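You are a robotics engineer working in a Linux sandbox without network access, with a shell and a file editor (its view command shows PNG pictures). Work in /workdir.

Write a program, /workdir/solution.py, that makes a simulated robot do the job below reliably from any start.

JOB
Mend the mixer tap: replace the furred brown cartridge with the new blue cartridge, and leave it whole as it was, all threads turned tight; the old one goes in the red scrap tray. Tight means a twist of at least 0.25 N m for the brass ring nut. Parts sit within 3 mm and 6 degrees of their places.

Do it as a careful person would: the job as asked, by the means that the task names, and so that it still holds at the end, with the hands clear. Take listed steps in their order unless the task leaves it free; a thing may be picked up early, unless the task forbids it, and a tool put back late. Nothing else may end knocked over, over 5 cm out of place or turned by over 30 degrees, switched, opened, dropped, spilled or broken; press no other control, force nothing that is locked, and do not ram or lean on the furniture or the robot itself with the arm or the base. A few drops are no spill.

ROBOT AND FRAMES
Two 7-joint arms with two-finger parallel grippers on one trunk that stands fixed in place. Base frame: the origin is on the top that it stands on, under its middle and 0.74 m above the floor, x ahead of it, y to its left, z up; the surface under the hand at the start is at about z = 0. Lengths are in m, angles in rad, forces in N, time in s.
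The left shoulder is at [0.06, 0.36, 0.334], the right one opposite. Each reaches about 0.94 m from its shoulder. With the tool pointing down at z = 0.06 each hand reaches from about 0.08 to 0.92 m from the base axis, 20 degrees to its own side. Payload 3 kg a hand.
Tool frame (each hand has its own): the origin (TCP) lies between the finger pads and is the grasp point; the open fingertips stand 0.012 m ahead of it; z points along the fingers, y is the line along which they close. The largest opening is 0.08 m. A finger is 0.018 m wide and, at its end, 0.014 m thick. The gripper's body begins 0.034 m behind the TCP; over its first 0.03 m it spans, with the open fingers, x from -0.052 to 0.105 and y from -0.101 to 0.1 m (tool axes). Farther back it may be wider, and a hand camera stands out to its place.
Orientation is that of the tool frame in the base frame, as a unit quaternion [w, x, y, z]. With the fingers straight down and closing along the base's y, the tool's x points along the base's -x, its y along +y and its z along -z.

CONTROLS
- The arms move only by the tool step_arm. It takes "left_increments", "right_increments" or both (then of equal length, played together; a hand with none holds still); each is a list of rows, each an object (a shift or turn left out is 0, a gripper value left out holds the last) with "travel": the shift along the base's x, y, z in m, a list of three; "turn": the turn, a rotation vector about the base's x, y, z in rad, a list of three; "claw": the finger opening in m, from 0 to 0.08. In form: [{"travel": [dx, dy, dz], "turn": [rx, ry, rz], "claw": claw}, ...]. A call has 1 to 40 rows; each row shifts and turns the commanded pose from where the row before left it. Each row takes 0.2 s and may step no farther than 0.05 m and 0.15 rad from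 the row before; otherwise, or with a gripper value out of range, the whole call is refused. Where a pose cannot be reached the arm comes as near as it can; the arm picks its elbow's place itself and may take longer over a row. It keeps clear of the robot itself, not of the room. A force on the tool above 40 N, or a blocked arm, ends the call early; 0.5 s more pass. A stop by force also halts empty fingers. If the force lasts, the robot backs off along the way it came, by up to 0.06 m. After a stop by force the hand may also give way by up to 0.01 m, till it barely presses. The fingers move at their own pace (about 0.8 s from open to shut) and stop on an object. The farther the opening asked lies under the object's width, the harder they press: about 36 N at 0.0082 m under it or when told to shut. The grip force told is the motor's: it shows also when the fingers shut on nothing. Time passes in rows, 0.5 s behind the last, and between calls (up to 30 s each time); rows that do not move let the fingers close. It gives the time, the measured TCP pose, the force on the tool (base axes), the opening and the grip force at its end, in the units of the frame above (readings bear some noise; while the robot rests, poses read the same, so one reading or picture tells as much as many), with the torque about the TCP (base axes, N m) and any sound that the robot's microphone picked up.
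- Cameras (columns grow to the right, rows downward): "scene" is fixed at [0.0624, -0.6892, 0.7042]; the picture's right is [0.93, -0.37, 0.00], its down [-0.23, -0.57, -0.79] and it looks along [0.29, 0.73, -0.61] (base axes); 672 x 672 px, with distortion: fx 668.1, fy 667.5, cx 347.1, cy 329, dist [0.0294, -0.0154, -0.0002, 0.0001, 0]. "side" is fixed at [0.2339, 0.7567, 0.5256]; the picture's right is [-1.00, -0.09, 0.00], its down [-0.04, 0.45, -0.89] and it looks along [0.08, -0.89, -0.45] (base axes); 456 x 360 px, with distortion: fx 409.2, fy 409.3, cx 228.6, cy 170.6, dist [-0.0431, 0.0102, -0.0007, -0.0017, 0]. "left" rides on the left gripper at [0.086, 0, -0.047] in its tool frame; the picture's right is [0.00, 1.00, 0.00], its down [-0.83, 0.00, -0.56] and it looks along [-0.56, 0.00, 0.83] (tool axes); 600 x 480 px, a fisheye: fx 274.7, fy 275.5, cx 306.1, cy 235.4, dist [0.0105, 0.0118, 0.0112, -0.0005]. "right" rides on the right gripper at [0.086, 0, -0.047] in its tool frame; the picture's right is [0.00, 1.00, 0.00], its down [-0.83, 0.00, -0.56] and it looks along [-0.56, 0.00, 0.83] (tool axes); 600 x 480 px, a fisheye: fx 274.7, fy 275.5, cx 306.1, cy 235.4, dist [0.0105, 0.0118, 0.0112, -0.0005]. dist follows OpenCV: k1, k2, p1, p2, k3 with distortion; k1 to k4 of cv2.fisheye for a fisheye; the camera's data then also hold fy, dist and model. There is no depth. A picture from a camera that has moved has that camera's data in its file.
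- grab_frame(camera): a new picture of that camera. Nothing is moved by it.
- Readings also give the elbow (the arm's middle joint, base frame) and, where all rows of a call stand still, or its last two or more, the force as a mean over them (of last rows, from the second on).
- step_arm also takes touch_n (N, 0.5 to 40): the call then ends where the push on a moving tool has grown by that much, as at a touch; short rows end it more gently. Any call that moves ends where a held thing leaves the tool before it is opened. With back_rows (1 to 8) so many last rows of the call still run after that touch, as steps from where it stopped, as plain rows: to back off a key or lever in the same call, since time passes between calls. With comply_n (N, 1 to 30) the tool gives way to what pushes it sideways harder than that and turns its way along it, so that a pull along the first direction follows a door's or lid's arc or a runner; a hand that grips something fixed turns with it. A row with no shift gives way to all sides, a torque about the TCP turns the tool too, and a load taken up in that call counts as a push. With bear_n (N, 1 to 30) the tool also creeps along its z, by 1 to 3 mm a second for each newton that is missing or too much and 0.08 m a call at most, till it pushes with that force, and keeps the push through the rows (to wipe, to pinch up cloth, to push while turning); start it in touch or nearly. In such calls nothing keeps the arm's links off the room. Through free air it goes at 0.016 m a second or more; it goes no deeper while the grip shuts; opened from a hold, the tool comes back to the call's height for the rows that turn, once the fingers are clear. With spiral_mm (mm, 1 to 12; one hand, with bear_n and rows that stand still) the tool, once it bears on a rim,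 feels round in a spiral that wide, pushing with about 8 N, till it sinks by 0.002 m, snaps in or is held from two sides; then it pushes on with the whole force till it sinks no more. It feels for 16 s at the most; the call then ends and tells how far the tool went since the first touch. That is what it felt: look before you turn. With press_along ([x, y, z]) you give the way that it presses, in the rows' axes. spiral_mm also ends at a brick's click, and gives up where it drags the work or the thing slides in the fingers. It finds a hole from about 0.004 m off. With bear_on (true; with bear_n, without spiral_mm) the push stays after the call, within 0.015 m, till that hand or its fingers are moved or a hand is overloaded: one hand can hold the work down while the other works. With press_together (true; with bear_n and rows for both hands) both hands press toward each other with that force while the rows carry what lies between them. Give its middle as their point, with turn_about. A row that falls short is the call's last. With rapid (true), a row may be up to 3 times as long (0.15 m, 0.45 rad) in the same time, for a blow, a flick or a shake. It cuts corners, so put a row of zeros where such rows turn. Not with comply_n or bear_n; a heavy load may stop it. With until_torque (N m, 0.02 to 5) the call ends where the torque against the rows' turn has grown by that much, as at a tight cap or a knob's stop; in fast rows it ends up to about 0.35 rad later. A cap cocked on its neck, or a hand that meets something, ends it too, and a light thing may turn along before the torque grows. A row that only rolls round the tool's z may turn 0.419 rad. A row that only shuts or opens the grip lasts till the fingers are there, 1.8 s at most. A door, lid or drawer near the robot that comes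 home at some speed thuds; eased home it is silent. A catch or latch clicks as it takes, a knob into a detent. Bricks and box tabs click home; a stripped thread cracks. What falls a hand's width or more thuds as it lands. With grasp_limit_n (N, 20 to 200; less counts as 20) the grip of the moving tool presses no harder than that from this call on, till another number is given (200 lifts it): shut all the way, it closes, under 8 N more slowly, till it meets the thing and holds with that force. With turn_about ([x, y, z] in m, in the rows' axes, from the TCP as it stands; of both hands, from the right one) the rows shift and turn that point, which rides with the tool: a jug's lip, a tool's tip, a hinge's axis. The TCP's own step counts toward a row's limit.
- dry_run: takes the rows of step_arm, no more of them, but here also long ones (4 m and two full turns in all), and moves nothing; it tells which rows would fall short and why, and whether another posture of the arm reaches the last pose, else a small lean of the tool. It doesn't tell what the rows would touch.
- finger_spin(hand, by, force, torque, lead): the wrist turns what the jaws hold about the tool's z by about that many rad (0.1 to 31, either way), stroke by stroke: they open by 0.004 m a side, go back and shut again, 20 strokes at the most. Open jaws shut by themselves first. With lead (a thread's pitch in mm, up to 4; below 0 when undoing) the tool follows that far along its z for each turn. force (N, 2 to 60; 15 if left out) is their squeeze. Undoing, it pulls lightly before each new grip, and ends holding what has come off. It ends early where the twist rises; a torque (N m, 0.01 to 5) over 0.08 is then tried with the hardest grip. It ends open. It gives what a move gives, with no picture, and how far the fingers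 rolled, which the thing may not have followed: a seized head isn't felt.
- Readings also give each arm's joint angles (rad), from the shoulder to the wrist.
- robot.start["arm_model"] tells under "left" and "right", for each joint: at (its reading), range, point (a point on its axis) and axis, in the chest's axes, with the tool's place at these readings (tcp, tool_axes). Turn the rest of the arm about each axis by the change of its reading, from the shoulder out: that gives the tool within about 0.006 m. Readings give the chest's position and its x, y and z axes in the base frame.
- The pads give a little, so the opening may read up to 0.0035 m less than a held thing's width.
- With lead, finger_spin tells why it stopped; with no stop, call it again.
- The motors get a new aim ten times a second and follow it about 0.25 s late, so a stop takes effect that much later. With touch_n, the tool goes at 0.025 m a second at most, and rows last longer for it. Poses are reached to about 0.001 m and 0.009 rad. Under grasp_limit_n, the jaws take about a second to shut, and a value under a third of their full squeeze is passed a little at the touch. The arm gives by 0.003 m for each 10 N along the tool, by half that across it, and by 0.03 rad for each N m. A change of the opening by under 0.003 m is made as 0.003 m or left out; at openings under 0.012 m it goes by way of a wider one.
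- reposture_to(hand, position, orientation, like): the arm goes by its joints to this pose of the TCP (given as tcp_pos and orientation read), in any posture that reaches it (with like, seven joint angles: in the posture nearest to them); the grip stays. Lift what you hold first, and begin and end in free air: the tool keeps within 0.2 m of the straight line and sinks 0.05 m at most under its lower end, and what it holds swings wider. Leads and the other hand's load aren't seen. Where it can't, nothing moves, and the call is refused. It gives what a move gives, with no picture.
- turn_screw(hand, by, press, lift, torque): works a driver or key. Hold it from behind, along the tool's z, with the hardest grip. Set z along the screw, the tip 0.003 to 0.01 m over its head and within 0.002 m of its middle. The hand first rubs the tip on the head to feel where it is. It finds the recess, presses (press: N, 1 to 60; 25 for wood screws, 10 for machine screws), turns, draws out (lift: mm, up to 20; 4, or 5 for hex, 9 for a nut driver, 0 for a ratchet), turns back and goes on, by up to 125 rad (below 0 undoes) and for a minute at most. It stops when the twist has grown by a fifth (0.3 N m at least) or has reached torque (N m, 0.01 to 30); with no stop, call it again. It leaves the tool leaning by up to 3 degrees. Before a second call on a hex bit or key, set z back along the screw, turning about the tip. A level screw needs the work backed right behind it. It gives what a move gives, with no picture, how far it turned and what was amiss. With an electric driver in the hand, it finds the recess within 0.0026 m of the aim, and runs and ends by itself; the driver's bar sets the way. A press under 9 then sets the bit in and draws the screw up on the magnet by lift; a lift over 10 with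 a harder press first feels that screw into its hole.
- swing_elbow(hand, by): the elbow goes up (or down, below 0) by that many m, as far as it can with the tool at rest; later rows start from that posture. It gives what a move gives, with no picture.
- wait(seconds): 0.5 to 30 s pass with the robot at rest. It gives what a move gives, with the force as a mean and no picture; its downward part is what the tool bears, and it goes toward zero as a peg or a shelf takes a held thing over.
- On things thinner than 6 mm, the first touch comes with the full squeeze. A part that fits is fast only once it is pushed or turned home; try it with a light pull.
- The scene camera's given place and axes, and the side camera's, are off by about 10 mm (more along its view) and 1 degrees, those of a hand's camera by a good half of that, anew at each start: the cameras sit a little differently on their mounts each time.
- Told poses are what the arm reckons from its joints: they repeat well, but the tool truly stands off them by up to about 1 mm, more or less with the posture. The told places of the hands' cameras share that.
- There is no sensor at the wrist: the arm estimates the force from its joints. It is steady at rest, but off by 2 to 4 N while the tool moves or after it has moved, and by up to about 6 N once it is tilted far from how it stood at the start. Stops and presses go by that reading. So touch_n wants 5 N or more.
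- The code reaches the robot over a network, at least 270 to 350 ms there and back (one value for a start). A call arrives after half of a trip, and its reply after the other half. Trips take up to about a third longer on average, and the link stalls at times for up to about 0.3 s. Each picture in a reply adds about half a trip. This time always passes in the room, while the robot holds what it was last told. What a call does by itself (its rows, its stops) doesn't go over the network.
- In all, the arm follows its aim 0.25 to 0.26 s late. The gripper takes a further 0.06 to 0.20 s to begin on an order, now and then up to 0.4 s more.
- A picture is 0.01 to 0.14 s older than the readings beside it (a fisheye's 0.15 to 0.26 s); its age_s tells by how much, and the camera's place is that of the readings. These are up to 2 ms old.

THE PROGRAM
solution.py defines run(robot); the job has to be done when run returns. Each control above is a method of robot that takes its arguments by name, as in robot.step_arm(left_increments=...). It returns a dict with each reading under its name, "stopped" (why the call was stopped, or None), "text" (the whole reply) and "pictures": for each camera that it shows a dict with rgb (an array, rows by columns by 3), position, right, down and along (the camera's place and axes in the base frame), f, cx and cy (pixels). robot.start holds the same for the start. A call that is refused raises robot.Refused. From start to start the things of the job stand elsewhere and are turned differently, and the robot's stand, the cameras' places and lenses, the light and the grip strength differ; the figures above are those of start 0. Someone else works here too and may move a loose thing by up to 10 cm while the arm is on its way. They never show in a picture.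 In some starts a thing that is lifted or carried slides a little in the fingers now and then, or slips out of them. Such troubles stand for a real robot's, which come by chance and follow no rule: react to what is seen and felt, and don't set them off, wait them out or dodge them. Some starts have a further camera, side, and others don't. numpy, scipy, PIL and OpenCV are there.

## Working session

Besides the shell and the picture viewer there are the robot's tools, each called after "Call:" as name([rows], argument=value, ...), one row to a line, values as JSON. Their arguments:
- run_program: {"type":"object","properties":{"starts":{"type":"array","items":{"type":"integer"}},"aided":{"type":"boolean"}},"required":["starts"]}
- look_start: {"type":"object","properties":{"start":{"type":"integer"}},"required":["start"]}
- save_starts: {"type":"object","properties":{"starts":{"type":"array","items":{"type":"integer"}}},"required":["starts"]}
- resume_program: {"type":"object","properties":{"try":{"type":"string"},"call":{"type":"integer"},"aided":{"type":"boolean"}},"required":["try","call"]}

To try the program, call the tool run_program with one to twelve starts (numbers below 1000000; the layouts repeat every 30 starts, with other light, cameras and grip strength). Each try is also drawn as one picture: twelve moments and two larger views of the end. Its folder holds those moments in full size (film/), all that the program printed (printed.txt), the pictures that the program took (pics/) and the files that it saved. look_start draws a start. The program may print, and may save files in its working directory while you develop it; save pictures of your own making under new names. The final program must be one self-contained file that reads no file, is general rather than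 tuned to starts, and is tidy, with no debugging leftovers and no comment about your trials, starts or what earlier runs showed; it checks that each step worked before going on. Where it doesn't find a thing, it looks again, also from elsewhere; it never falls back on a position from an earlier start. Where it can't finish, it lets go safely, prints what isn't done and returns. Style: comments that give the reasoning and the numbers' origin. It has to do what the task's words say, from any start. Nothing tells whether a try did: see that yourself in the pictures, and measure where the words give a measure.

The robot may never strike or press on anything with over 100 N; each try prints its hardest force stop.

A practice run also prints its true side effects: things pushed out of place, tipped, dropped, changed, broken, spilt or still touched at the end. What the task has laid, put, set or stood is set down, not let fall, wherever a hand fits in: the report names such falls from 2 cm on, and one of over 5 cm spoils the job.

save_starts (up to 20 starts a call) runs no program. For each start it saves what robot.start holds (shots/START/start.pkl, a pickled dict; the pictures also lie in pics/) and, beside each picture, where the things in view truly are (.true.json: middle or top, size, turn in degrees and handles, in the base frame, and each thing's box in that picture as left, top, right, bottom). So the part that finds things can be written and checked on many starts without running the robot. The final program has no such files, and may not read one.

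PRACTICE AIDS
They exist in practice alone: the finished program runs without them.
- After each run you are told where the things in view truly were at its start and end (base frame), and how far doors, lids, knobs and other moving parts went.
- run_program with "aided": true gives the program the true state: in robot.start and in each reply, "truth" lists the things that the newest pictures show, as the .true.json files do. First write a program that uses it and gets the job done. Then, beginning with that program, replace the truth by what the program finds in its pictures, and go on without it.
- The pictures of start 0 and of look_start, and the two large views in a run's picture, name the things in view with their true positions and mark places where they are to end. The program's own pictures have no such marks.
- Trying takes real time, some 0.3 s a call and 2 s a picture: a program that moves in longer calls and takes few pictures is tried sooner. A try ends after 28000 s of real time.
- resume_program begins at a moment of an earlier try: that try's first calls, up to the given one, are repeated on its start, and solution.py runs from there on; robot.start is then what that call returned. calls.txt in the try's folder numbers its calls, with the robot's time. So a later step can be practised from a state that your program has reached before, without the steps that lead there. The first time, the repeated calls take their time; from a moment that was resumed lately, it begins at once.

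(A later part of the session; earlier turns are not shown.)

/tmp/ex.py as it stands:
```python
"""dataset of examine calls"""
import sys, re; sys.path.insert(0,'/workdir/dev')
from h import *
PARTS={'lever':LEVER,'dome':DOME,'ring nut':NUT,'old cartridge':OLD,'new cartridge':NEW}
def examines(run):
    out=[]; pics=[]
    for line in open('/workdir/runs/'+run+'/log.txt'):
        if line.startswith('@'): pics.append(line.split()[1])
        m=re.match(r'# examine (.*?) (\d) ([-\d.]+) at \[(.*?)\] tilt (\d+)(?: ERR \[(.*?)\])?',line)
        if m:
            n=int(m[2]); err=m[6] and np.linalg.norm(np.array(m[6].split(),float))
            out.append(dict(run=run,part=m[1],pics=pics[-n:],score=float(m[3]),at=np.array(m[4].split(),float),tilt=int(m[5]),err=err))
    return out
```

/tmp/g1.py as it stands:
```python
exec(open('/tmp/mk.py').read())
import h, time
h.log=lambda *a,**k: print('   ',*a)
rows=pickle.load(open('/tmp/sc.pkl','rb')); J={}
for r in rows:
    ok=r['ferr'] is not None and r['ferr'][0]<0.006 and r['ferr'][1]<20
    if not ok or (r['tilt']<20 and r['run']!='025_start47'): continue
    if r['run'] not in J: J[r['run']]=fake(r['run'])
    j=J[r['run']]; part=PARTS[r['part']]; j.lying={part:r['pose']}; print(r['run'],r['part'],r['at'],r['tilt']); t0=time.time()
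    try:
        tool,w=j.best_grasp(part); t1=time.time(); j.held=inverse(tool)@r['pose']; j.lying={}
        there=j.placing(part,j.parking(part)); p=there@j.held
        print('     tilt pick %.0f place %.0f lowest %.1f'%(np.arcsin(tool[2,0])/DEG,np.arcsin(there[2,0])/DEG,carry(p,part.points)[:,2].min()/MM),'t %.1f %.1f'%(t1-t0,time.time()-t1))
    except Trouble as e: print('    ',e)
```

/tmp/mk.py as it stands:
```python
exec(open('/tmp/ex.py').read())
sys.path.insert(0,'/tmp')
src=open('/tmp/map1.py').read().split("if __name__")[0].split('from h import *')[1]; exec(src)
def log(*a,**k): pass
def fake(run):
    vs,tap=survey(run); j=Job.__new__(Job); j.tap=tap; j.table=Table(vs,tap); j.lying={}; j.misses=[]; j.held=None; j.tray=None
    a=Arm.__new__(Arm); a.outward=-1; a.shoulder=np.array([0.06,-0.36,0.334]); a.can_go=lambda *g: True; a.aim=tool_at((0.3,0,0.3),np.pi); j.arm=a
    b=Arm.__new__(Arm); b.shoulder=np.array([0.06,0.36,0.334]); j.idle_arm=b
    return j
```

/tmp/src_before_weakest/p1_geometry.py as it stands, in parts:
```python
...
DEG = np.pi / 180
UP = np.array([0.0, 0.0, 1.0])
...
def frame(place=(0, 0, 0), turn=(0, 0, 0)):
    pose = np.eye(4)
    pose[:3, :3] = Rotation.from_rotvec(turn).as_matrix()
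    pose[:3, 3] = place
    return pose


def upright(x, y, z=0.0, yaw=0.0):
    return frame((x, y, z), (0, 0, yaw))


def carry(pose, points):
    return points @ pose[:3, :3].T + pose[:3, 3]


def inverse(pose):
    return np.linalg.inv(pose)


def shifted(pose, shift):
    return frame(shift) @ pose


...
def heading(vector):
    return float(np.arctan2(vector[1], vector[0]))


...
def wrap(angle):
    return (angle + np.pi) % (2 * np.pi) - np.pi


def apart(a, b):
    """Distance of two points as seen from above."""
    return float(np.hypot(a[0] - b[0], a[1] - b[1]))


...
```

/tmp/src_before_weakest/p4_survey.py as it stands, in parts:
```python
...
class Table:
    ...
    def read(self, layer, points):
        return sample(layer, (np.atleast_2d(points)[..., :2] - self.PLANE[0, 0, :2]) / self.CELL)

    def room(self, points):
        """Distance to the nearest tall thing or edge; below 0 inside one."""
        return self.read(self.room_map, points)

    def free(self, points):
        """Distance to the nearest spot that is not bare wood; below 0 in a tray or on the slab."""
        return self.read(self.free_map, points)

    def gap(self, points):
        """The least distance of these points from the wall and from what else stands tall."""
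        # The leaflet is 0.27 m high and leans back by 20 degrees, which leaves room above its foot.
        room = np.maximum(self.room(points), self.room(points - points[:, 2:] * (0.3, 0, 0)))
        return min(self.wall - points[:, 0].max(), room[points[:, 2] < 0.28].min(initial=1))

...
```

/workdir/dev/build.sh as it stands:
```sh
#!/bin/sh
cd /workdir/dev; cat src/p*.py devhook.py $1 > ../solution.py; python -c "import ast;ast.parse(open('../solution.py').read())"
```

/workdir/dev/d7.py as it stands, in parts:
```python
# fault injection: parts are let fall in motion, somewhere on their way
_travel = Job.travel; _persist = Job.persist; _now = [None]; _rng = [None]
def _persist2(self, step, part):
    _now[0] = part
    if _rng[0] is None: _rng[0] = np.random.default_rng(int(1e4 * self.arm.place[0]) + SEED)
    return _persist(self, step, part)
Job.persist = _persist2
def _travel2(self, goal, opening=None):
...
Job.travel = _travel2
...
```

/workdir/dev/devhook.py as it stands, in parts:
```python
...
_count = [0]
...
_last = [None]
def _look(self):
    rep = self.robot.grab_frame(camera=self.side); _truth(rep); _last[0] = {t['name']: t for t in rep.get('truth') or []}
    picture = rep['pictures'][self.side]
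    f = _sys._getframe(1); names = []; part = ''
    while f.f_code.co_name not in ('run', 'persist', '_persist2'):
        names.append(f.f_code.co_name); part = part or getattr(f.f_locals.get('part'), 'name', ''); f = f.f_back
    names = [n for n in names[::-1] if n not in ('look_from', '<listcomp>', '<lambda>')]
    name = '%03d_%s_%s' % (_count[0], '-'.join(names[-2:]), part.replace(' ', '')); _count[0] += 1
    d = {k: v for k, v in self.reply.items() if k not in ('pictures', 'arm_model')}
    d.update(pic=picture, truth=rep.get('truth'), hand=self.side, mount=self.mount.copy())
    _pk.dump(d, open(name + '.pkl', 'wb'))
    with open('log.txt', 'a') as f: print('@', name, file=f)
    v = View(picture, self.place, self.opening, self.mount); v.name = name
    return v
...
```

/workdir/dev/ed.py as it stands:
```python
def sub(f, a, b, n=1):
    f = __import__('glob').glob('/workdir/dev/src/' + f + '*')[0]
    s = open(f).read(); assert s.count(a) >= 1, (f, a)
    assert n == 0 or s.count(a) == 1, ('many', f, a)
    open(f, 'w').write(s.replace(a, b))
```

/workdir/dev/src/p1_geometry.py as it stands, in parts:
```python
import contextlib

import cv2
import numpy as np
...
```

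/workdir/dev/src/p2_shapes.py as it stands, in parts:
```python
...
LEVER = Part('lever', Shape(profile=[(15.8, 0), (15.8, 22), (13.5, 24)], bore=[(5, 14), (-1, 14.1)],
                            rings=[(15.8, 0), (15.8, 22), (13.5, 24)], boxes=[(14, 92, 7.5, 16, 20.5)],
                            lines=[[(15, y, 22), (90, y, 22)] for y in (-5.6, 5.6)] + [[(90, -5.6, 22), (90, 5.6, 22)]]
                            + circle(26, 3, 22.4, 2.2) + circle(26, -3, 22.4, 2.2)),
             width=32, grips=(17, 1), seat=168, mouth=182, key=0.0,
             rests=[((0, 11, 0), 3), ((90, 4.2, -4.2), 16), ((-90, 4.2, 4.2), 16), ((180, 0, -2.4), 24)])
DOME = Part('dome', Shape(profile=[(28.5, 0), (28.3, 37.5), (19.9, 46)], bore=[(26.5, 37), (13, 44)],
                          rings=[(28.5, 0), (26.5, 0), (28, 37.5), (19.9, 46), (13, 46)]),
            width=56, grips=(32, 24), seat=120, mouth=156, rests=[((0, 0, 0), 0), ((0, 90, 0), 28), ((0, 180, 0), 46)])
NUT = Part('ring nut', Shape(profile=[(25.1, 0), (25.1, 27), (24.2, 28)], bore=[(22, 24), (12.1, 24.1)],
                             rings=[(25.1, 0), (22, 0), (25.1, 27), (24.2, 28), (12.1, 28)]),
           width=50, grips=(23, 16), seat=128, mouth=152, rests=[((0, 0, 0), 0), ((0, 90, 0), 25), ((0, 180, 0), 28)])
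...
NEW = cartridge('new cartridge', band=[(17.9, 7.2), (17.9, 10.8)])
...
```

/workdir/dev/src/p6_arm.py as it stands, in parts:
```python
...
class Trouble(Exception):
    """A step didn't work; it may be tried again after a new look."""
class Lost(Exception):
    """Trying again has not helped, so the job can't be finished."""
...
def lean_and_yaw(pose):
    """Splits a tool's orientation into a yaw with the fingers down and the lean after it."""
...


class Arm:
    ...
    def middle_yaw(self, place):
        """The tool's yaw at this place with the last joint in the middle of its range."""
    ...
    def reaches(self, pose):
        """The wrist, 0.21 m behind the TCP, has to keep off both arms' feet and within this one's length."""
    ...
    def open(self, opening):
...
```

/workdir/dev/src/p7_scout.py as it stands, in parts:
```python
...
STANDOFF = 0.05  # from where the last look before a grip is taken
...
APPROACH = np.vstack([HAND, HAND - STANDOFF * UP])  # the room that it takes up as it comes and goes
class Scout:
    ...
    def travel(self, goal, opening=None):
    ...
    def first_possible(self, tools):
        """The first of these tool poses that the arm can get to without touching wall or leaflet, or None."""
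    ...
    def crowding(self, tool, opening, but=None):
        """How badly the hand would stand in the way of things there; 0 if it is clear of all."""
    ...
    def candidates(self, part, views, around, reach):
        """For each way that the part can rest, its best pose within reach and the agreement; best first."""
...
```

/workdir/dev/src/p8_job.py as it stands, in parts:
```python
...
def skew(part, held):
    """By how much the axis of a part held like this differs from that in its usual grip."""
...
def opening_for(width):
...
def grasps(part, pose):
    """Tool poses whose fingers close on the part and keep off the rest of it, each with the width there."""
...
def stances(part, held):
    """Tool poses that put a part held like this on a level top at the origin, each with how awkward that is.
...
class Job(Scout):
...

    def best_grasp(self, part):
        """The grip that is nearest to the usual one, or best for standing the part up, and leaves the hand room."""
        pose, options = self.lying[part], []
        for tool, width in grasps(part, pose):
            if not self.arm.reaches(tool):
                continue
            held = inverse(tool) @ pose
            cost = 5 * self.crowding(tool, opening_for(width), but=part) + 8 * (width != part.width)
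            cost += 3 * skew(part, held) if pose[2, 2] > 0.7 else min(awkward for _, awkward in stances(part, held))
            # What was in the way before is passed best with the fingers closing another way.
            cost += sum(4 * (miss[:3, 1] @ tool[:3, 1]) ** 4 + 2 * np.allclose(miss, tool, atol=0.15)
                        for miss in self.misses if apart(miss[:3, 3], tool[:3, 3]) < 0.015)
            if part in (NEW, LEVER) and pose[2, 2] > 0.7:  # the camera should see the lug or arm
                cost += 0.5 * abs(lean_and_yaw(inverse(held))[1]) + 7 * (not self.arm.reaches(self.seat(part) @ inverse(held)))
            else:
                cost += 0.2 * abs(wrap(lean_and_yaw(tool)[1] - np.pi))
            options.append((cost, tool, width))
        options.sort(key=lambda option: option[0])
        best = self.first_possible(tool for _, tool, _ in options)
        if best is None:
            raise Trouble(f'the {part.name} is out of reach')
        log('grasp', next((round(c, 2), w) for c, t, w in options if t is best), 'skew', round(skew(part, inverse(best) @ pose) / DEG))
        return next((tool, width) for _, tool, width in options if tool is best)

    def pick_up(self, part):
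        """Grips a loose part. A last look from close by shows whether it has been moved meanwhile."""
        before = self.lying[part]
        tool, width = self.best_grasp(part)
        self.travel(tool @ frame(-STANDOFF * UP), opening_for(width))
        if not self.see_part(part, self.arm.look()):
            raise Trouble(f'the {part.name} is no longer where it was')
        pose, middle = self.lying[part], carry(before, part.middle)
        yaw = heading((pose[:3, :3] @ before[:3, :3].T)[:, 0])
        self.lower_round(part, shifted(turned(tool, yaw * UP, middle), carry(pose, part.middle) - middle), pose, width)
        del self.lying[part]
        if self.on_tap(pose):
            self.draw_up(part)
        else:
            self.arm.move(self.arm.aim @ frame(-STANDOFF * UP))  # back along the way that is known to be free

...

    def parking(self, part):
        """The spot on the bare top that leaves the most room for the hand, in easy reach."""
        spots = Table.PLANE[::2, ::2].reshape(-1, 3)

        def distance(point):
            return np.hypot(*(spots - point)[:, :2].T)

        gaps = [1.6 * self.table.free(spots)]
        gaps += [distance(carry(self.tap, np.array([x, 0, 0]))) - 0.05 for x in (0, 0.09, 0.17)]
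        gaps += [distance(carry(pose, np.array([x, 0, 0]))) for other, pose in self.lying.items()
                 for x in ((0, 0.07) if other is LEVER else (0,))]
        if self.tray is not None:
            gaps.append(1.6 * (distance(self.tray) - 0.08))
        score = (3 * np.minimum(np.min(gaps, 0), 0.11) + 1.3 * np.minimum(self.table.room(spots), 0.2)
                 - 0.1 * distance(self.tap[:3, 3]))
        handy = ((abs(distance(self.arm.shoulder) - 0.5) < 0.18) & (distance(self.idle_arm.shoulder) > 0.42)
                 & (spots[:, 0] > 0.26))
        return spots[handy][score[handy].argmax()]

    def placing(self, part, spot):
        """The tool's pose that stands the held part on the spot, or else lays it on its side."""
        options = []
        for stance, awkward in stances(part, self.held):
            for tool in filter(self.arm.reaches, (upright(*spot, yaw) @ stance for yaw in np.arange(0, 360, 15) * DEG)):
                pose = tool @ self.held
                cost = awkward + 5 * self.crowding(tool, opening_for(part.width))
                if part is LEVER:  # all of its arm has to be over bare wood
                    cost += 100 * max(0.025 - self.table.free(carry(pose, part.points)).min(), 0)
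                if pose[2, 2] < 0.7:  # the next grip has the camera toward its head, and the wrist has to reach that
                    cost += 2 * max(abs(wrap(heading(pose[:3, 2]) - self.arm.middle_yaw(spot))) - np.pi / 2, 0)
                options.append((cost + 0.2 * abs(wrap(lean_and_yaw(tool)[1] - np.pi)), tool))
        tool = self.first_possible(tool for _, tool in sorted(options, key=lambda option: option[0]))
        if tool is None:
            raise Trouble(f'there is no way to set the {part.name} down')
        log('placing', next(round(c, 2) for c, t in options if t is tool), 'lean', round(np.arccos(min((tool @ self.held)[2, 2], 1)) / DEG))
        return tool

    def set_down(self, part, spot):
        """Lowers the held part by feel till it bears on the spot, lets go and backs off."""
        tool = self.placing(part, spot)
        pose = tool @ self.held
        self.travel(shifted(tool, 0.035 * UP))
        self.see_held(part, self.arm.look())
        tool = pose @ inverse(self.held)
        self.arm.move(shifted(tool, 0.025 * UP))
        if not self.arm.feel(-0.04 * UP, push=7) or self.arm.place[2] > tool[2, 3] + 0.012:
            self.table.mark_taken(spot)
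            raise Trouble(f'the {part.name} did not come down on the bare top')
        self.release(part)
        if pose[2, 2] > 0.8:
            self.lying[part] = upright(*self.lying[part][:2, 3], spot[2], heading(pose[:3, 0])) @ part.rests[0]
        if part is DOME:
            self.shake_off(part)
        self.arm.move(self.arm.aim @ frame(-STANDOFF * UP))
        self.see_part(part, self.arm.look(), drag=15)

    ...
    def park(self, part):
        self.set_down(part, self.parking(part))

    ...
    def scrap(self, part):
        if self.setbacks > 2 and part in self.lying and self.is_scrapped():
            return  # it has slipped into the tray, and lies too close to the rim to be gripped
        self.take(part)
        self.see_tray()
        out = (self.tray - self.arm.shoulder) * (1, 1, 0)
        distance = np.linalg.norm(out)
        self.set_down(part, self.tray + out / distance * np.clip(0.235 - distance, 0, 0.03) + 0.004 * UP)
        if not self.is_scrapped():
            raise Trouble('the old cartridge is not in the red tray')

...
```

```bash
cd /workdir/dev; python - <<'EOF'
from ed import sub
sub('p8','''    def parking(self, part):
        """The spot on the bare top that leaves the most room for the hand, in easy reach."""''','''    def parking(self):
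        """Spots on the bare top in easy reach, 4 cm apart; first the one that leaves the hand the most room."""''')
sub('p8','''        return spots[handy][score[handy].argmax()]
''','''        chosen = []
        while handy.any() and len(chosen) < 8:
            chosen.append(spots[handy][score[handy].argmax()])
            handy &= (distance(chosen[-1]) > 0.04) & (np.min(gaps, 0) > 0.06)
        return chosen
''')
s=open('src/p8_job.py').read()
a=s.index('    def placing(self'); b=s.index('        self.travel(shifted(tool, 0.035 * UP))')
s=s[:a]+'''    def placing(self, part, spots):
        """The spot, and the tool's pose there, to stand the held part on, or else to lay it on its side."""
        options = []
        for stance, awkward in sorted(stances(part, self.held), key=lambda option: option[1])[:8]:
            for (rank, spot), yaw in itertools.product(enumerate(spots), np.arange(0, 360, 15) * DEG):
                tool = upright(*spot, yaw) @ stance
                if not self.arm.reaches(tool):
                    continue
                pose = tool @ self.held
                cost = awkward + 5 * self.crowding(tool, opening_for(part.width)) + 0.4 * rank + 0.2 * abs(yaw - np.pi)
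                if part is LEVER:  # all of its arm has to be over bare wood
                    cost += 100 * max(0.025 - self.table.free(carry(pose, part.points)).min(), 0)
                if pose[2, 2] < 0.7:  # the next grip has the camera toward its head, and the wrist has to reach that
                    cost += 2 * max(abs(wrap(heading(pose[:3, 2]) - self.arm.middle_yaw(spot))) - np.pi / 2, 0)
                options.append((cost, tool, spot))
        return self.cheapest(options, f'there is no way to set the {part.name} down')

    def set_down(self, part, spots):
        """Lowers the held part by feel till it bears on one of the spots, lets go and backs off."""
        tool, spot = self.placing(part, spots)
        pose = tool @ self.held
        log('placing', spot, 'lean', round(np.arccos(min(pose[2, 2], 1)) / DEG))
'''+s[b:]
a=s.index("        options.sort(key=lambda option: option[0])\n        best ="); b=s.index('    def pick_up')
s=s[:a]+"        return self.cheapest(options, f'the {part.name} is out of reach')\n\n"+s[b:]
s=s.replace('''    def best_grasp(self, part):''','''    def cheapest(self, options, complaint):
        """Of options (cost, tool pose, detail), the pose and detail of the cheapest that is possible."""
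        options = sorted(options, key=lambda option: option[0])
        best = self.first_possible(tool for _, tool, _ in options)
        if best is None:
            raise Trouble(complaint)
        log('cheapest', next(round(c, 2) for c, t, w in options if t is best), 'tilt', round(np.arcsin(best[2, 0]) / DEG))
        return next((tool, detail) for _, tool, detail in options if tool is best)

    def best_grasp(self, part):''')
s=s.replace("self.set_down(part, self.parking(part))","self.set_down(part, self.parking())")
s=s.replace("self.set_down(part, self.tray + out / distance * np.clip(0.235 - distance, 0, 0.03) + 0.004 * UP)","self.set_down(part, [self.tray + out / distance * np.clip(0.235 - distance, 0, 0.03) + 0.004 * UP])")
s=s.replace("        self.travel(tool @ frame(-STANDOFF * UP), opening_for(width))\n","        log('grasp', width, 'skew', round(skew(part, inverse(tool) @ before) / DEG))\n        self.travel(tool @ frame(-STANDOFF * UP), opening_for(width))\n")
open('src/p8_job.py','w').write(s)
sub('p1','import contextlib\n','import contextlib\nimport itertools\n')
EOF
sed -i 's/there=j.placing(part,j.parking(part))/there,spot=j.placing(part,j.parking())/; s/lowest %.1f.%(/lowest %.1f lean %.0f %s'"'"'%(/; s/\[:,2\].min()\/MM)/[:,2].min()\/MM,np.arccos(p[2,2])\/DEG,spot[:2])/' /tmp/g1.py
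python /tmp/g1.py | tr -d '\n' | sed 's/025_/\n025_/g; s/np.float64//g' | cut -c1-190
```

```text
025_start48 lever [ 0.342 -0.017  0.043] 92    cheapest 18.65 tilt -15    cheapest 3.82 tilt 43     tilt pick -15 place 43 lowest 2.3 lean 33 [ 0.45 -0.21] t 0.3 0.3
025_start35 lever [ 0.353 -0.118  0.01 ] 178    cheapest 9.27 tilt -15    cheapest 11.75 tilt 55     tilt pick -15 place 55 lowest 0.8 lean 110 [ 0.46 -0.35] t 0.2 0.4
025_start35 lever [ 0.47  -0.206  0.011] 179    cheapest 9.02 tilt -15    cheapest 11.77 tilt 54     tilt pick -15 place 54 lowest 0.0 lean 112 [ 0.46 -0.35] t 0.3 0.3
025_start35 lever [ 0.487 -0.121  0.011] 178    cheapest 8.44 tilt -30    cheapest 10.18 tilt 38     tilt pick -30 place 38 lowest 0.0 lean 113 [ 0.43 -0.32] t 0.3 0.3
025_start35 lever [ 0.48  -0.124  0.011] 87    cheapest 3.29 tilt -25    cheapest 3.57 tilt 33     tilt pick -25 place 33 lowest 2.6 lean 29 [ 0.45 -0.15] t 0.3 0.3
025_start35 dome [0.437 0.01  0.021] 180    cheapest 18.94 tilt -25    cheapest 10.19 tilt 60     tilt pick -25 place 60 lowest 1.9 lean 94 [ 0.45 -0.28] t 1.9 0.3
025_start35 dome [ 0.498 -0.348  0.021] 180    cheapest 9.33 tilt -25    cheapest 10.2 tilt 60     tilt pick -25 place 60 lowest 1.2 lean 95 [ 0.45 -0.28] t 2.0 0.3
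025_start35 dome [ 0.462 -0.287  0.028] 89    cheapest 5.55 tilt 20    cheapest 5.5 tilt -36     tilt pick 20 place -36 lowest 2.0 lean 34 [ 0.45 -0.15] t 0.1 0.3
025_start35 dome [ 0.464 -0.319  0.028] 88    cheapest 3.95 tilt -20    cheapest 4.35 tilt 57     tilt pick -20 place 57 lowest -0.0 lean 12 [ 0.45 -0.28] t 0.1 0.3
025_start35 old cartridge [0.404 0.037 0.017] 91     the old cartridge is out of reach
025_start44 dome [ 0.366 -0.015  0.029] 92    cheapest 10.42 tilt -10    cheapest 11.0 tilt 61     tilt pick -10 place 61 lowest 2.0 lean 108 [ 0.44 -0.17] t 2.1 0.3
025_start44 dome [ 0.376 -0.009  0.022] 180    cheapest 10.19 tilt -15    cheapest 10.55 tilt 50     tilt pick -15 place 50 lowest 0.0 lean 115 [ 0.44 -0.17] t 2.1 0.3
025_start44 dome [ 0.41  -0.237  0.022] 179    cheapest 9.41 tilt 50    cheapest 9.47 tilt -35     tilt pick 50 place -35 lowest 0.9 lean 96 [ 0.44 -0.17] t 1.9 0.3
025_start44 dome [ 0.453 -0.267  0.028] 90    cheapest 4.93 tilt 30    cheapest 5.04 tilt -35     tilt pick 30 place -35 lowest 3.4 lean 24 [ 0.44 -0.17] t 0.1 0.3
025_start47 new cartridge [0.297 0.125 0.04 ] 0    cheapest 0.02 tilt 0    cheapest 3.45 tilt 0     tilt pick 0 place -0 lowest -0.0 lean 1 [ 0.44 -0.31] t 0.3 0.3
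025_start47 lever [ 0.319 -0.265  0.008] 11    cheapest 8.11 tilt -10    cheapest 1.35 tilt -6     tilt pick -10 place -6 lowest 0.0 lean 6 [ 0.44 -0.31] t 0.1 0.3
025_start49 lever [ 0.34  -0.126  0.011] 179    cheapest 9.27 tilt -15    cheapest 9.89 tilt 51     tilt pick -15 place 51 lowest 0.0 lean 114 [ 0.44 -0.22] t 0.2 0.3
025_start49 lever [ 0.499 -0.206  0.011] 178    cheapest 8.55 tilt -30    cheapest 9.21 tilt 49     tilt pick -30 place 49 lowest 0.0 lean 102 [ 0.44 -0.22] t 0.3 0.3
025_start49 lever [ 0.491 -0.196  0.012] 88    cheapest 3.66 tilt -25    cheapest 3.47 tilt 37     tilt pick -25 place 37 lowest 3.4 lean 27 [ 0.44 -0.22] t 0.3 0.3
025_start49 lever [ 0.473 -0.182  0.011] 87    cheapest 3.73 tilt -25    cheapest 3.37 tilt 38     tilt pick -25 place 38 lowest 4.0 lean 25 [ 0.44 -0.22] t 0.3 0.3
```

```bash
cd /workdir/dev; python - <<'EOF'
s=open('devhook.py').read()
s=s.replace("def _look(self):\n","def _look(self):\n    if _count[0] > 230: _count[0] = 0; raise Lost('picture cap')\n")
open('devhook.py','w').write(s)
EOF
./build.sh d7.py
```

```text
(no output)
```

Call:
run_program(starts=[43,45,47,48,49,61], aided=true)

```text
start 43: the program ran to its end; ended at 1793 s after 979 calls; force stops 0; side effects: none; picture: runs/027_start43/film.png
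truly, at the start (base frame, m): spare mixer tap middle [0.333, 0.005, 0.069], turned -137.0 degrees; blue cartridge middle [0.346, 0.275, 0.039], turned -90.0 degrees; chrome dome middle [0.373, 0.042, 0.143], turned -137.0 degrees; chrome lever middle [0.345, 0.017, 0.18], turned -137.0 degrees; tap scrap top [0.343, -0.238, 0.004], turned -86.0 degrees; mixer tap leaflet middle [0.608, 0.241, 0.133], turned -88.0 degrees; white spares tray middle [0.348, 0.275, 0.007], turned -90.0 degrees
truly, at the end (base frame, m): spare mixer tap middle [0.333, 0.005, 0.069], turned -137.0 degrees; blue cartridge middle [0.346, 0.275, 0.039], turned -90.0 degrees; brass ring nut middle [0.373, 0.042, 0.142], turned -137.0 degrees; chrome dome middle [0.366, 0.027, 0.169], turned -142.0 degrees; chrome lever middle [0.43, -0.15, 0.008], turned 165.0 degrees; furred brown cartridge middle [0.372, 0.044, 0.147], turned -137.0 degrees; tap scrap top [0.343, -0.238, 0.004], turned -86.0 degrees; mixer tap leaflet middle [0.608, 0.241, 0.133], turned -88.0 degrees; white spares tray middle [0.348, 0.275, 0.007], turned -90.0 degrees; folded teal t-shirt middle [0.183, 0.821, 0.03], turned -89.0 degrees; folded teal t-shirt middle [0.189, 0.826, 0.01], turned -91.0 degrees
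DROP lever [ 0.39 -0.    0.25] -> ([0.346, 0.016, 0.181], 0)
Setback: injected.
DROP dome [0.38 0.02 0.25] -> ([0.366, 0.027, 0.169], 36)
Setback: injected.
Setback: a pose was out of reach.
Setback: the dome is out of reach.
Giving up: picture cap. Not done: take off the dome; unscrew the ring nut; put the old cartridge in the red tray; fit the new cartridge; screw the ring nut tight; fit the dome; fit the lever; see that the old cartridge is still in the tray.

start 45: the program ran to its end; ended at 988 s after 572 calls; force stops 0; side effects: none; picture: runs/027_start45/film.png
truly, at the start (base frame, m): spare mixer tap middle [0.319, -0.11, 0.069], turned -123.0 degrees; blue cartridge middle [0.296, 0.125, 0.039], turned -90.0 degrees; chrome dome middle [0.349, -0.064, 0.143], turned -123.0 degrees; chrome lever middle [0.328, -0.096, 0.18], turned -123.0 degrees; tap scrap top [0.31, -0.406, 0.004], turned -92.0 degrees; mixer tap leaflet middle [0.58, 0.058, 0.133], turned -89.0 degrees; red scrap tray middle [0.31, -0.406, 0.013], turned -92.0 degrees; white spares tray middle [0.298, 0.125, 0.007], turned -90.0 degrees
truly, at the end (base frame, m): spare mixer tap middle [0.319, -0.11, 0.069], turned -123.0 degrees; blue cartridge middle [0.348, -0.063, 0.147], turned -122.0 degrees; chrome dome middle [0.349, -0.064, 0.143], turned -90.0 degrees; chrome lever middle [0.329, -0.096, 0.18], turned -122.0 degrees; furred brown cartridge middle [0.31, -0.406, 0.039], turned -133.0 degrees; tap scrap top [0.31, -0.406, 0.004], turned -92.0 degrees; red scrap tray middle [0.31, -0.406, 0.013], turned -92.0 degrees
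DROP ring nut [ 0.45 -0.19  0.34] -> ([0.438, -0.169, 0.014], 0)
Setback: injected.
Setback: the fingers met something at the ring nut.
DROP old cartridge [ 0.35 -0.06  0.25] -> ([0.348, -0.063, 0.147], 0)
Setback: injected.
DROP lever [ 0.42 -0.3   0.25] -> ([0.43, -0.217, 0.008], 11)
Setback: injected.
The tap is mended.

start 47: the program ran to its end; ended at 2137 s after 693 calls; force stops 1, the hardest at 40 N; side effects: none; picture: runs/027_start47/film.png
truly, at the start (base frame, m): spare mixer tap middle [0.272, -0.124, 0.069], turned -16.0 degrees; blue cartridge middle [0.296, 0.125, 0.039], turned -90.0 degrees; chrome dome middle [0.22, -0.11, 0.143], turned -16.0 degrees; chrome lever middle [0.256, -0.12, 0.18], turned -16.0 degrees; tap scrap top [0.349, -0.411, 0.004], turned -117.0 degrees; mixer tap leaflet middle [0.551, 0.093, 0.133], turned -84.0 degrees; red scrap tray middle [0.349, -0.411, 0.013], turned -117.0 degrees
truly, at the end (base frame, m): spare mixer tap middle [0.272, -0.124, 0.069], turned -16.0 degrees; blue cartridge middle [0.296, 0.125, 0.039], turned -90.0 degrees; chrome dome middle [0.22, -0.11, 0.143], turned -16.0 degrees; chrome lever middle [0.283, -0.142, 0.045], turned 34.0 degrees; tap scrap top [0.349, -0.411, 0.004], turned -117.0 degrees; white spares tray middle [0.298, 0.125, 0.007], turned -90.0 degrees; mixer tap leaflet middle [0.551, 0.093, 0.133], turned -84.0 degrees; folded teal t-shirt middle [0.133, 0.671, 0.03], turned -89.0 degrees; folded teal t-shirt middle [0.139, 0.676, 0.01], turned -91.0 degrees; wooden linen tray middle [0.458, 0.715, 0.015], turned -90.0 degrees
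DROP lever [ 0.24 -0.13  0.25] -> ([0.283, -0.142, 0.045], 179)
Setback: injected.
Setback: the hand met something on its way.
Setback: the lever is out of reach.
Setback: the lever is out of reach.
Setback: the lever is out of reach.
Setback: the lever is out of reach.
Setback: the lever is out of reach.
Setback: the lever is out of reach.
Giving up: trying again has not helped. Not done: take off the lever; take off the dome; unscrew the ring nut; put the old cartridge in the red tray; fit the new cartridge; screw the ring nut tight; fit the dome; fit the lever; see that the old cartridge is still in the tray.

start 48: the program ran to its end; ended at 2101 s after 704 calls; force stops 0; side effects: none; picture: runs/027_start48/film.png
truly, at the start (base frame, m): spare mixer tap middle [0.26, -0.02, 0.069], turned -63.0 degrees; blue cartridge middle [0.246, 0.225, 0.039], turned -90.0 degrees; chrome dome middle [0.235, 0.028, 0.143], turned -63.0 degrees; chrome lever middle [0.252, -0.006, 0.18], turned -63.0 degrees; tap scrap top [0.264, -0.307, 0.004], turned -76.0 degrees; mixer tap leaflet middle [0.531, 0.218, 0.133], turned -89.0 degrees
truly, at the end (base frame, m): spare mixer tap middle [0.26, -0.02, 0.069], turned -63.0 degrees; blue cartridge middle [0.246, 0.225, 0.039], turned -90.0 degrees; brass ring nut middle [0.235, 0.028, 0.142], turned -63.0 degrees; chrome dome middle [0.235, 0.028, 0.143], turned -63.0 degrees; chrome lever middle [0.37, 0.037, 0.029], turned 31.0 degrees; furred brown cartridge middle [0.233, 0.027, 0.147], turned -63.0 degrees; tap scrap top [0.264, -0.307, 0.004], turned -76.0 degrees; white spares tray middle [0.248, 0.225, 0.007], turned -90.0 degrees; mixer tap leaflet middle [0.531, 0.218, 0.133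], turned -89.0 degrees; folded teal t-shirt middle [0.083, 0.771, 0.03], turned -89.0 degrees; folded teal t-shirt middle [0.089, 0.776, 0.01], turned -91.0 degrees
DROP lever [ 0.34 -0.08  0.25] -> ([0.37, 0.037, 0.029], 159)
Setback: injected.
Setback: a pose was out of reach.
Giving up: the lever was not found. Not done: take off the lever; take off the dome; unscrew the ring nut; put the old cartridge in the red tray; fit the new cartridge; screw the ring nut tight; fit the dome; fit the lever; see that the old cartridge is still in the tray.

start 49: the program ran to its end; ended at 362 s after 165 calls; force stops 0; side effects: none; picture: runs/027_start49/film.png
truly, at the start (base frame, m): spare mixer tap middle [0.259, 0.052, 0.069], turned -118.0 degrees; blue cartridge middle [0.296, 0.275, 0.039], turned -90.0 degrees; chrome dome middle [0.284, 0.101, 0.143], turned -118.0 degrees; chrome lever middle [0.266, 0.067, 0.18], turned -118.0 degrees; tap scrap top [0.308, -0.231, 0.004], turned -74.0 degrees; mixer tap leaflet middle [0.539, 0.187, 0.133], turned -95.0 degrees
truly, at the end (base frame, m): spare mixer tap middle [0.259, 0.052, 0.069], turned -118.0 degrees; blue cartridge middle [0.296, 0.275, 0.039], turned -90.0 degrees; brass ring nut middle [0.284, 0.101, 0.142], turned -118.0 degrees; chrome dome middle [0.284, 0.101, 0.143], turned -118.0 degrees; chrome lever middle [0.421, -0.165, 0.012], turned -100.0 degrees; furred brown cartridge middle [0.283, 0.101, 0.147], turned -118.0 degrees; tap scrap top [0.308, -0.232, 0.004], turned -75.0 degrees; red scrap tray middle [0.308, -0.232, 0.013], turned -75.0 degrees; mixer tap leaflet middle [0.539, 0.187, 0.133], turned -95.0 degrees; folded teal t-shirt middle [0.133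, 0.821, 0.03], turned -89.0 degrees; folded teal t-shirt middle [0.139, 0.826, 0.01], turned -91.0 degrees
DROP lever [ 0.42 -0.16  0.25] -> ([0.339, -0.133, 0.012], 179)
Setback: injected.
Setback: the lever did not come down on the bare top.
Setback: the lever did not come down on the bare top.
Setback: the lever did not come down on the bare top.
Setback: the lever did not come down on the bare top.
Setback: the lever did not come down on the bare top.
Setback: the lever did not come down on the bare top.
Setback: the lever did not come down on the bare top.
Giving up: trying again has not helped. Not done: take off the lever; take off the dome; unscrew the ring nut; put the old cartridge in the red tray; fit the new cartridge; screw the ring nut tight; fit the dome; fit the lever; see that the old cartridge is still in the tray.
Setback: the lever did not come down on the bare top.
Setback: the lever did not come down on the bare top.
Setback: the lever did not come down on the bare top.
Setback: the lever did not come down on the bare top.

start 61: the program ran to its end; ended at 2250 s after 1188 calls; force stops 0; side effects: none; picture: runs/027_start61/film.png
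truly, at the start (base frame, m): spare mixer tap middle [0.379, -0.044, 0.069], turned -81.0 degrees; blue cartridge middle [0.346, 0.225, 0.039], turned -90.0 degrees; chrome dome middle [0.37, 0.01, 0.143], turned -81.0 degrees; chrome lever middle [0.376, -0.027, 0.18], turned -81.0 degrees; tap scrap top [0.389, -0.286, 0.004], turned -84.0 degrees; mixer tap leaflet middle [0.622, 0.225, 0.133], turned -88.0 degrees; red scrap tray middle [0.389, -0.286, 0.013], turned -84.0 degrees; white spares tray middle [0.348, 0.225, 0.007], turned -90.0 degrees
truly, at the end (base frame, m): spare mixer tap middle [0.379, -0.044, 0.069], turned -81.0 degrees; blue cartridge middle [0.557, -0.415, 0.017], turned -105.0 degrees; brass ring nut middle [0.461, -0.421, 0.014], turned -72.0 degrees; chrome dome middle [0.542, -0.321, 0.023], turned -123.0 degrees; chrome lever middle [0.512, -0.199, 0.008], turned 163.0 degrees; furred brown cartridge middle [0.39, -0.287, 0.039], turned -60.0 degrees; tap scrap top [0.389, -0.286, 0.004], turned -84.0 degrees; red scrap tray middle [0.389, -0.286, 0.013], turned -84.0 degrees; folded teal t-shirt middle [0.183, 0.771, 0.03], turned -89.0 degrees; folded teal t-shirt middle [0.189, 0.776, 0.01], turned -91.0 degrees
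DROP lever [ 0.39 -0.02  0.25] -> ([0.376, -0.028, 0.177], 16)
Setback: injected.
DROP new cartridge [0.37 0.03 0.25] -> ([0.35, 0.156, 0.018], 89)
Setback: injected.
Setback: the part slipped out of the fingers.
Setback: the new cartridge does not stand up.
Setback: the new cartridge does not stand up.
Setback: the new cartridge does not stand up.
Giving up: picture cap. Not done: fit the new cartridge; screw the ring nut tight; fit the dome; fit the lever; see that the old cartridge is still in the tray.
```

```bash
cd /workdir/runs; grep -B14 -m1 "TROUBLE the lever did not come" 027_start49/log.txt | cut -c1-200; grep -E "^#" 027_start61/log.txt | grep -E "grasp|placing|TROUBLE|DROP|examine|cheapest|held new" | cut -c1-150 | awk '/DROP/{buf=""} {buf=buf "\n" $0} END{print buf}' | head -32
```

```text
@ 019_fetch-pick_up_lever
# see lever 0.24 at [ 0.34  -0.13   0.011] tilt 179 ERR [ 0.9  3.2 -1.4] dyaw -2.7 truetilt 179
[189.9] r p=[ 0.3717 -0.1528  0.0624] yaw=-109.6 lean=[14.1 -5.2] F=[ 0.3 -1.2  3.2] Tz=0.06 w=0.0541 g=0 j7=-2.01 
[192.6] r p=[ 0.3752 -0.1439  0.0288] yaw=-109.6 lean=[14.1 -5.2] F=[ 0.1 -0.8  2.4] Tz=0.10 w=0.0541 g=0 j7=-2.23 
[194.5] r p=[ 0.3751 -0.1443  0.0287] yaw=-109.6 lean=[14.1 -5.2] F=[-0.3 -0.9  2.3] Tz=0.07 w=0.0311 g=34 j7=-2.23 
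[195.8] r p=[ 0.3705 -0.156   0.0769] yaw=-109.6 lean=[14.1 -5.2] F=[ 1.1 -1.  -0.4] Tz=0.15 w=0.0311 g=35 j7=-1.89 
# cheapest 9.88 tilt 55
# placing [ 0.5  -0.23  0.  ] lean 110
[198.8] r p=[ 0.3707 -0.1575  0.2493] yaw=-109.6 lean=[14.1 -5.2] F=[ 0.2 -0.1 -0.7] Tz=0.06 w=0.0311 g=34 j7=-0.89 
[204.9] r p=[ 0.4973 -0.2263  0.0617] yaw=-30.4 lean=[-27.7 -47.8] F=[ 1.7 -1.   0.3] Tz=0.16 w=0.0311 g=34 j7=-0.36 
@ 020_park-set_down_lever
# held lever 0.32 at [ 0.496 -0.269  0.036] tilt 106 ERR [  5.2  -1.9 -21. ] dyaw 0.0 truetilt 110
[206.9] r p=[ 0.4933 -0.2274  0.071 ] yaw=-30.5 lean=[-25.8 -44.9] F=[ 2.5 -1.4 -0.9] Tz=-0.07 w=0.0311 g=34 j7=-0.40 
[210.0] r p=[ 0.4933 -0.2271  0.032 ] yaw=-30.5 lean=[-25.7 -45. ] F=[ 0.7 -1.   1.3] Tz=0.07 w=0.0311 g=33 j7=-0.34 
# TROUBLE the lever did not come down on the bare top

# DROP new cartridge
# TROUBLE injected
# examine new cartridge 4 0.03 at [ 0.36  -0.001  0.154] tilt 11 ERR [   9.5 -156.9  135.5] dyaw -49.3 truetilt 89
# examine new cartridge 4 0.32 at [0.352 0.156 0.018] tilt 89 ERR [ 2.  -0.8 -0.3] dyaw 26.8 truetilt 89
# cheapest 18.41 tilt 0
# grasp 0.034 skew 89
# cheapest 8.29 tilt -1
# placing [ 0.59 -0.42  0.  ] lean 89
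# held new cartridge 0.22 at [ 0.613 -0.458  0.053] tilt 108 ERR [ 3.2 -7.6 -1.7] dyaw -131.7 truetilt 89
# examine new cartridge 4 0.29 at [ 0.602 -0.443  0.017] tilt 91 ERR [-1.5 -0.6 -0. ] dyaw 85.1 truetilt 90
# cheapest 8.18 tilt 5
# grasp 0.034 skew 86
# TROUBLE the part slipped out of the fingers
# examine new cartridge 4 0.3 at [ 0.616 -0.456  0.016] tilt 91 ERR [-0.8 -0.1 -0.3] dyaw 81.7 truetilt 90
# cheapest 8.48 tilt 40
# grasp 0.034 skew 131
# cheapest 8.32 tilt 39
# placing [ 0.59 -0.42  0.  ] lean 92
# held new cartridge 0.22 at [ 0.58  -0.455  0.058] tilt 91 ERR [-2.5 -0.7  2.4] dyaw 86.5 truetilt 91
# examine new cartridge 4 0.27 at [ 0.583 -0.453  0.016] tilt 91 ERR [-0.9  0.9 -0.3] dyaw 82.0 truetilt 90
# cheapest 8.25 tilt 5
# grasp 0.034 skew 96
# cheapest 8.09 tilt 4
# placing [ 0.59 -0.42  0.  ] lean 91
# held new cartridge 0.36 at [ 0.558 -0.399  0.054] tilt 91 ERR [-0.4  2.4  1.4] dyaw 89.3 truetilt 91
# examine new cartridge 4 0.29 at [ 0.558 -0.41   0.017] tilt 90 ERR [0.2 1.2 0.6] dyaw -101.5 truetilt 90
# cheapest 8.13 tilt 10
# grasp 0.034 skew 100
# cheapest 8.07 tilt 10
# placing [ 0.59 -0.42  0.  ] lean 89
# held new cartridge 0.27 at [ 0.554 -0.409  0.056] tilt 89 ERR [-1.2  3.1  1.9] dyaw -106.1 truetilt 90
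```

```bash
cd /workdir/dev; cat > /tmp/g3.py <<'EOF'
exec(open('/tmp/mk.py').read())
run='027_start61'; j=fake(run); print('wall',j.table.wall)
e=[e for e in examines(run) if apart(e['at'],(0.558,-0.41))<0.002][0]
vs=[ld(run+'/'+p[:3]) for p in e['pics']]; pose=j.candidates(NEW,vs,e['at'],0)[0][0]; part=NEW
j.lying={NEW:pose, NUT:upright(0.461,-0.421), DOME:upright(0.542,-0.321)}
print('head',heading(pose[:3,2])/DEG,'middle yaw',j.arm.middle_yaw(pose[:3,3])/DEG)
for tool,w in grasps(part,pose):
    held=inverse(tool)@pose; st,a=min(stances(part,held),key=lambda s:s[1])
    if round(np.arcsin(tool[2,0])/DEG)%10==0: print(round(lean_and_yaw(tool)[1]/DEG), round(np.arcsin(tool[2,0])/DEG), j.arm.reaches(tool), round(j.crowding(tool,0.054,part),2), round(a,2), round(np.arcsin(st[2,0])/DEG), round(np.arccos((st@held)[2,2])/DEG), tool[:3,3], round(j.table.gap(carry(tool,APPROACH)),3))
v=ld('027_start49/020'); 
t=v.truth[TN[LEVER]]; print(t)
cv2.imwrite('/tmp/a.png',v.rgb[:,:,::-1])
EOF
python /tmp/g3.py
```

```text
wall 0.7449999999999996
  # candidates new cartridge [(np.float64(0.05), array([ 0.567, -0.426,  0.034])), (np.float64(0.29), array([ 0.558, -0.41 ,  0.017]))]
head 149.6840125623395 middle yaw 217.71952398993162
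150 -30 True 7.33 3.47 60 1 [ 0.5582 -0.4098  0.0159] 0.08
150 -20 True 4 4.14 60 9 [ 0.5582 -0.4098  0.0159] 0.075
150 -10 True 3 4.85 60 19 [ 0.5582 -0.4098  0.0159] 0.071
150 0 True 1 8.02 0 89 [ 0.5582 -0.4098  0.0159] 0.068
150 10 True 0 8.02 10 89 [ 0.5582 -0.4098  0.0159] 0.056
150 20 True 0 8.02 20 89 [ 0.5582 -0.4098  0.0159] 0.025
150 30 True 0.9 8.02 30 89 [ 0.5586 -0.4101  0.0168] -0.015
150 40 True 2.42 8.02 40 89 [ 0.5604 -0.4111  0.019 ] -0.051
150 50 True 4.31 8.05 50 89 [ 0.5621 -0.4122  0.0198] -0.081
150 60 True 8.33 8.44 50 99 [ 0.5634 -0.4129  0.0194] -0.103
-30 -30 True 3.97 8.16 -25 94 [ 0.5586 -0.4101  0.0168] -0.015
-30 -20 True 0 8.02 -20 89 [ 0.5582 -0.4098  0.0159] 0.025
-30 -10 True 0 8.02 -10 89 [ 0.5582 -0.4098  0.0159] 0.06
-30 0 True 1 8.02 0 89 [ 0.5582 -0.4098  0.0159] 0.074
-30 10 True 3 8.02 10 89 [ 0.5582 -0.4098  0.0159] 0.077
-30 20 True 4 8.02 20 89 [ 0.5582 -0.4098  0.0159] 0.081
-30 30 True 6 8.02 30 89 [ 0.5582 -0.4098  0.0159] 0.085
-30 40 True 6 4.54 -35 14 [ 0.5582 -0.4098  0.0159] 0.089
-30 50 True 5.81 3.99 -35 4 [ 0.5582 -0.4098  0.0159] 0.094
-30 60 True 8.53 3.47 -30 1 [ 0.5567 -0.409   0.0169] 0.1
{'name': 'chrome lever', 'centre': [0.491, -0.267, 0.057], 'size': [0.108, 0.032, 0.024], 'yaw': -119.0, 'tilt': 110, 'foot_top_z': [0.035, 0.079]}[ WARN:0@4.850] global loadsave.cpp:1063 imwrite_ Unsupported depth image for selected encoder is fallbacked to CV_8U.
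```

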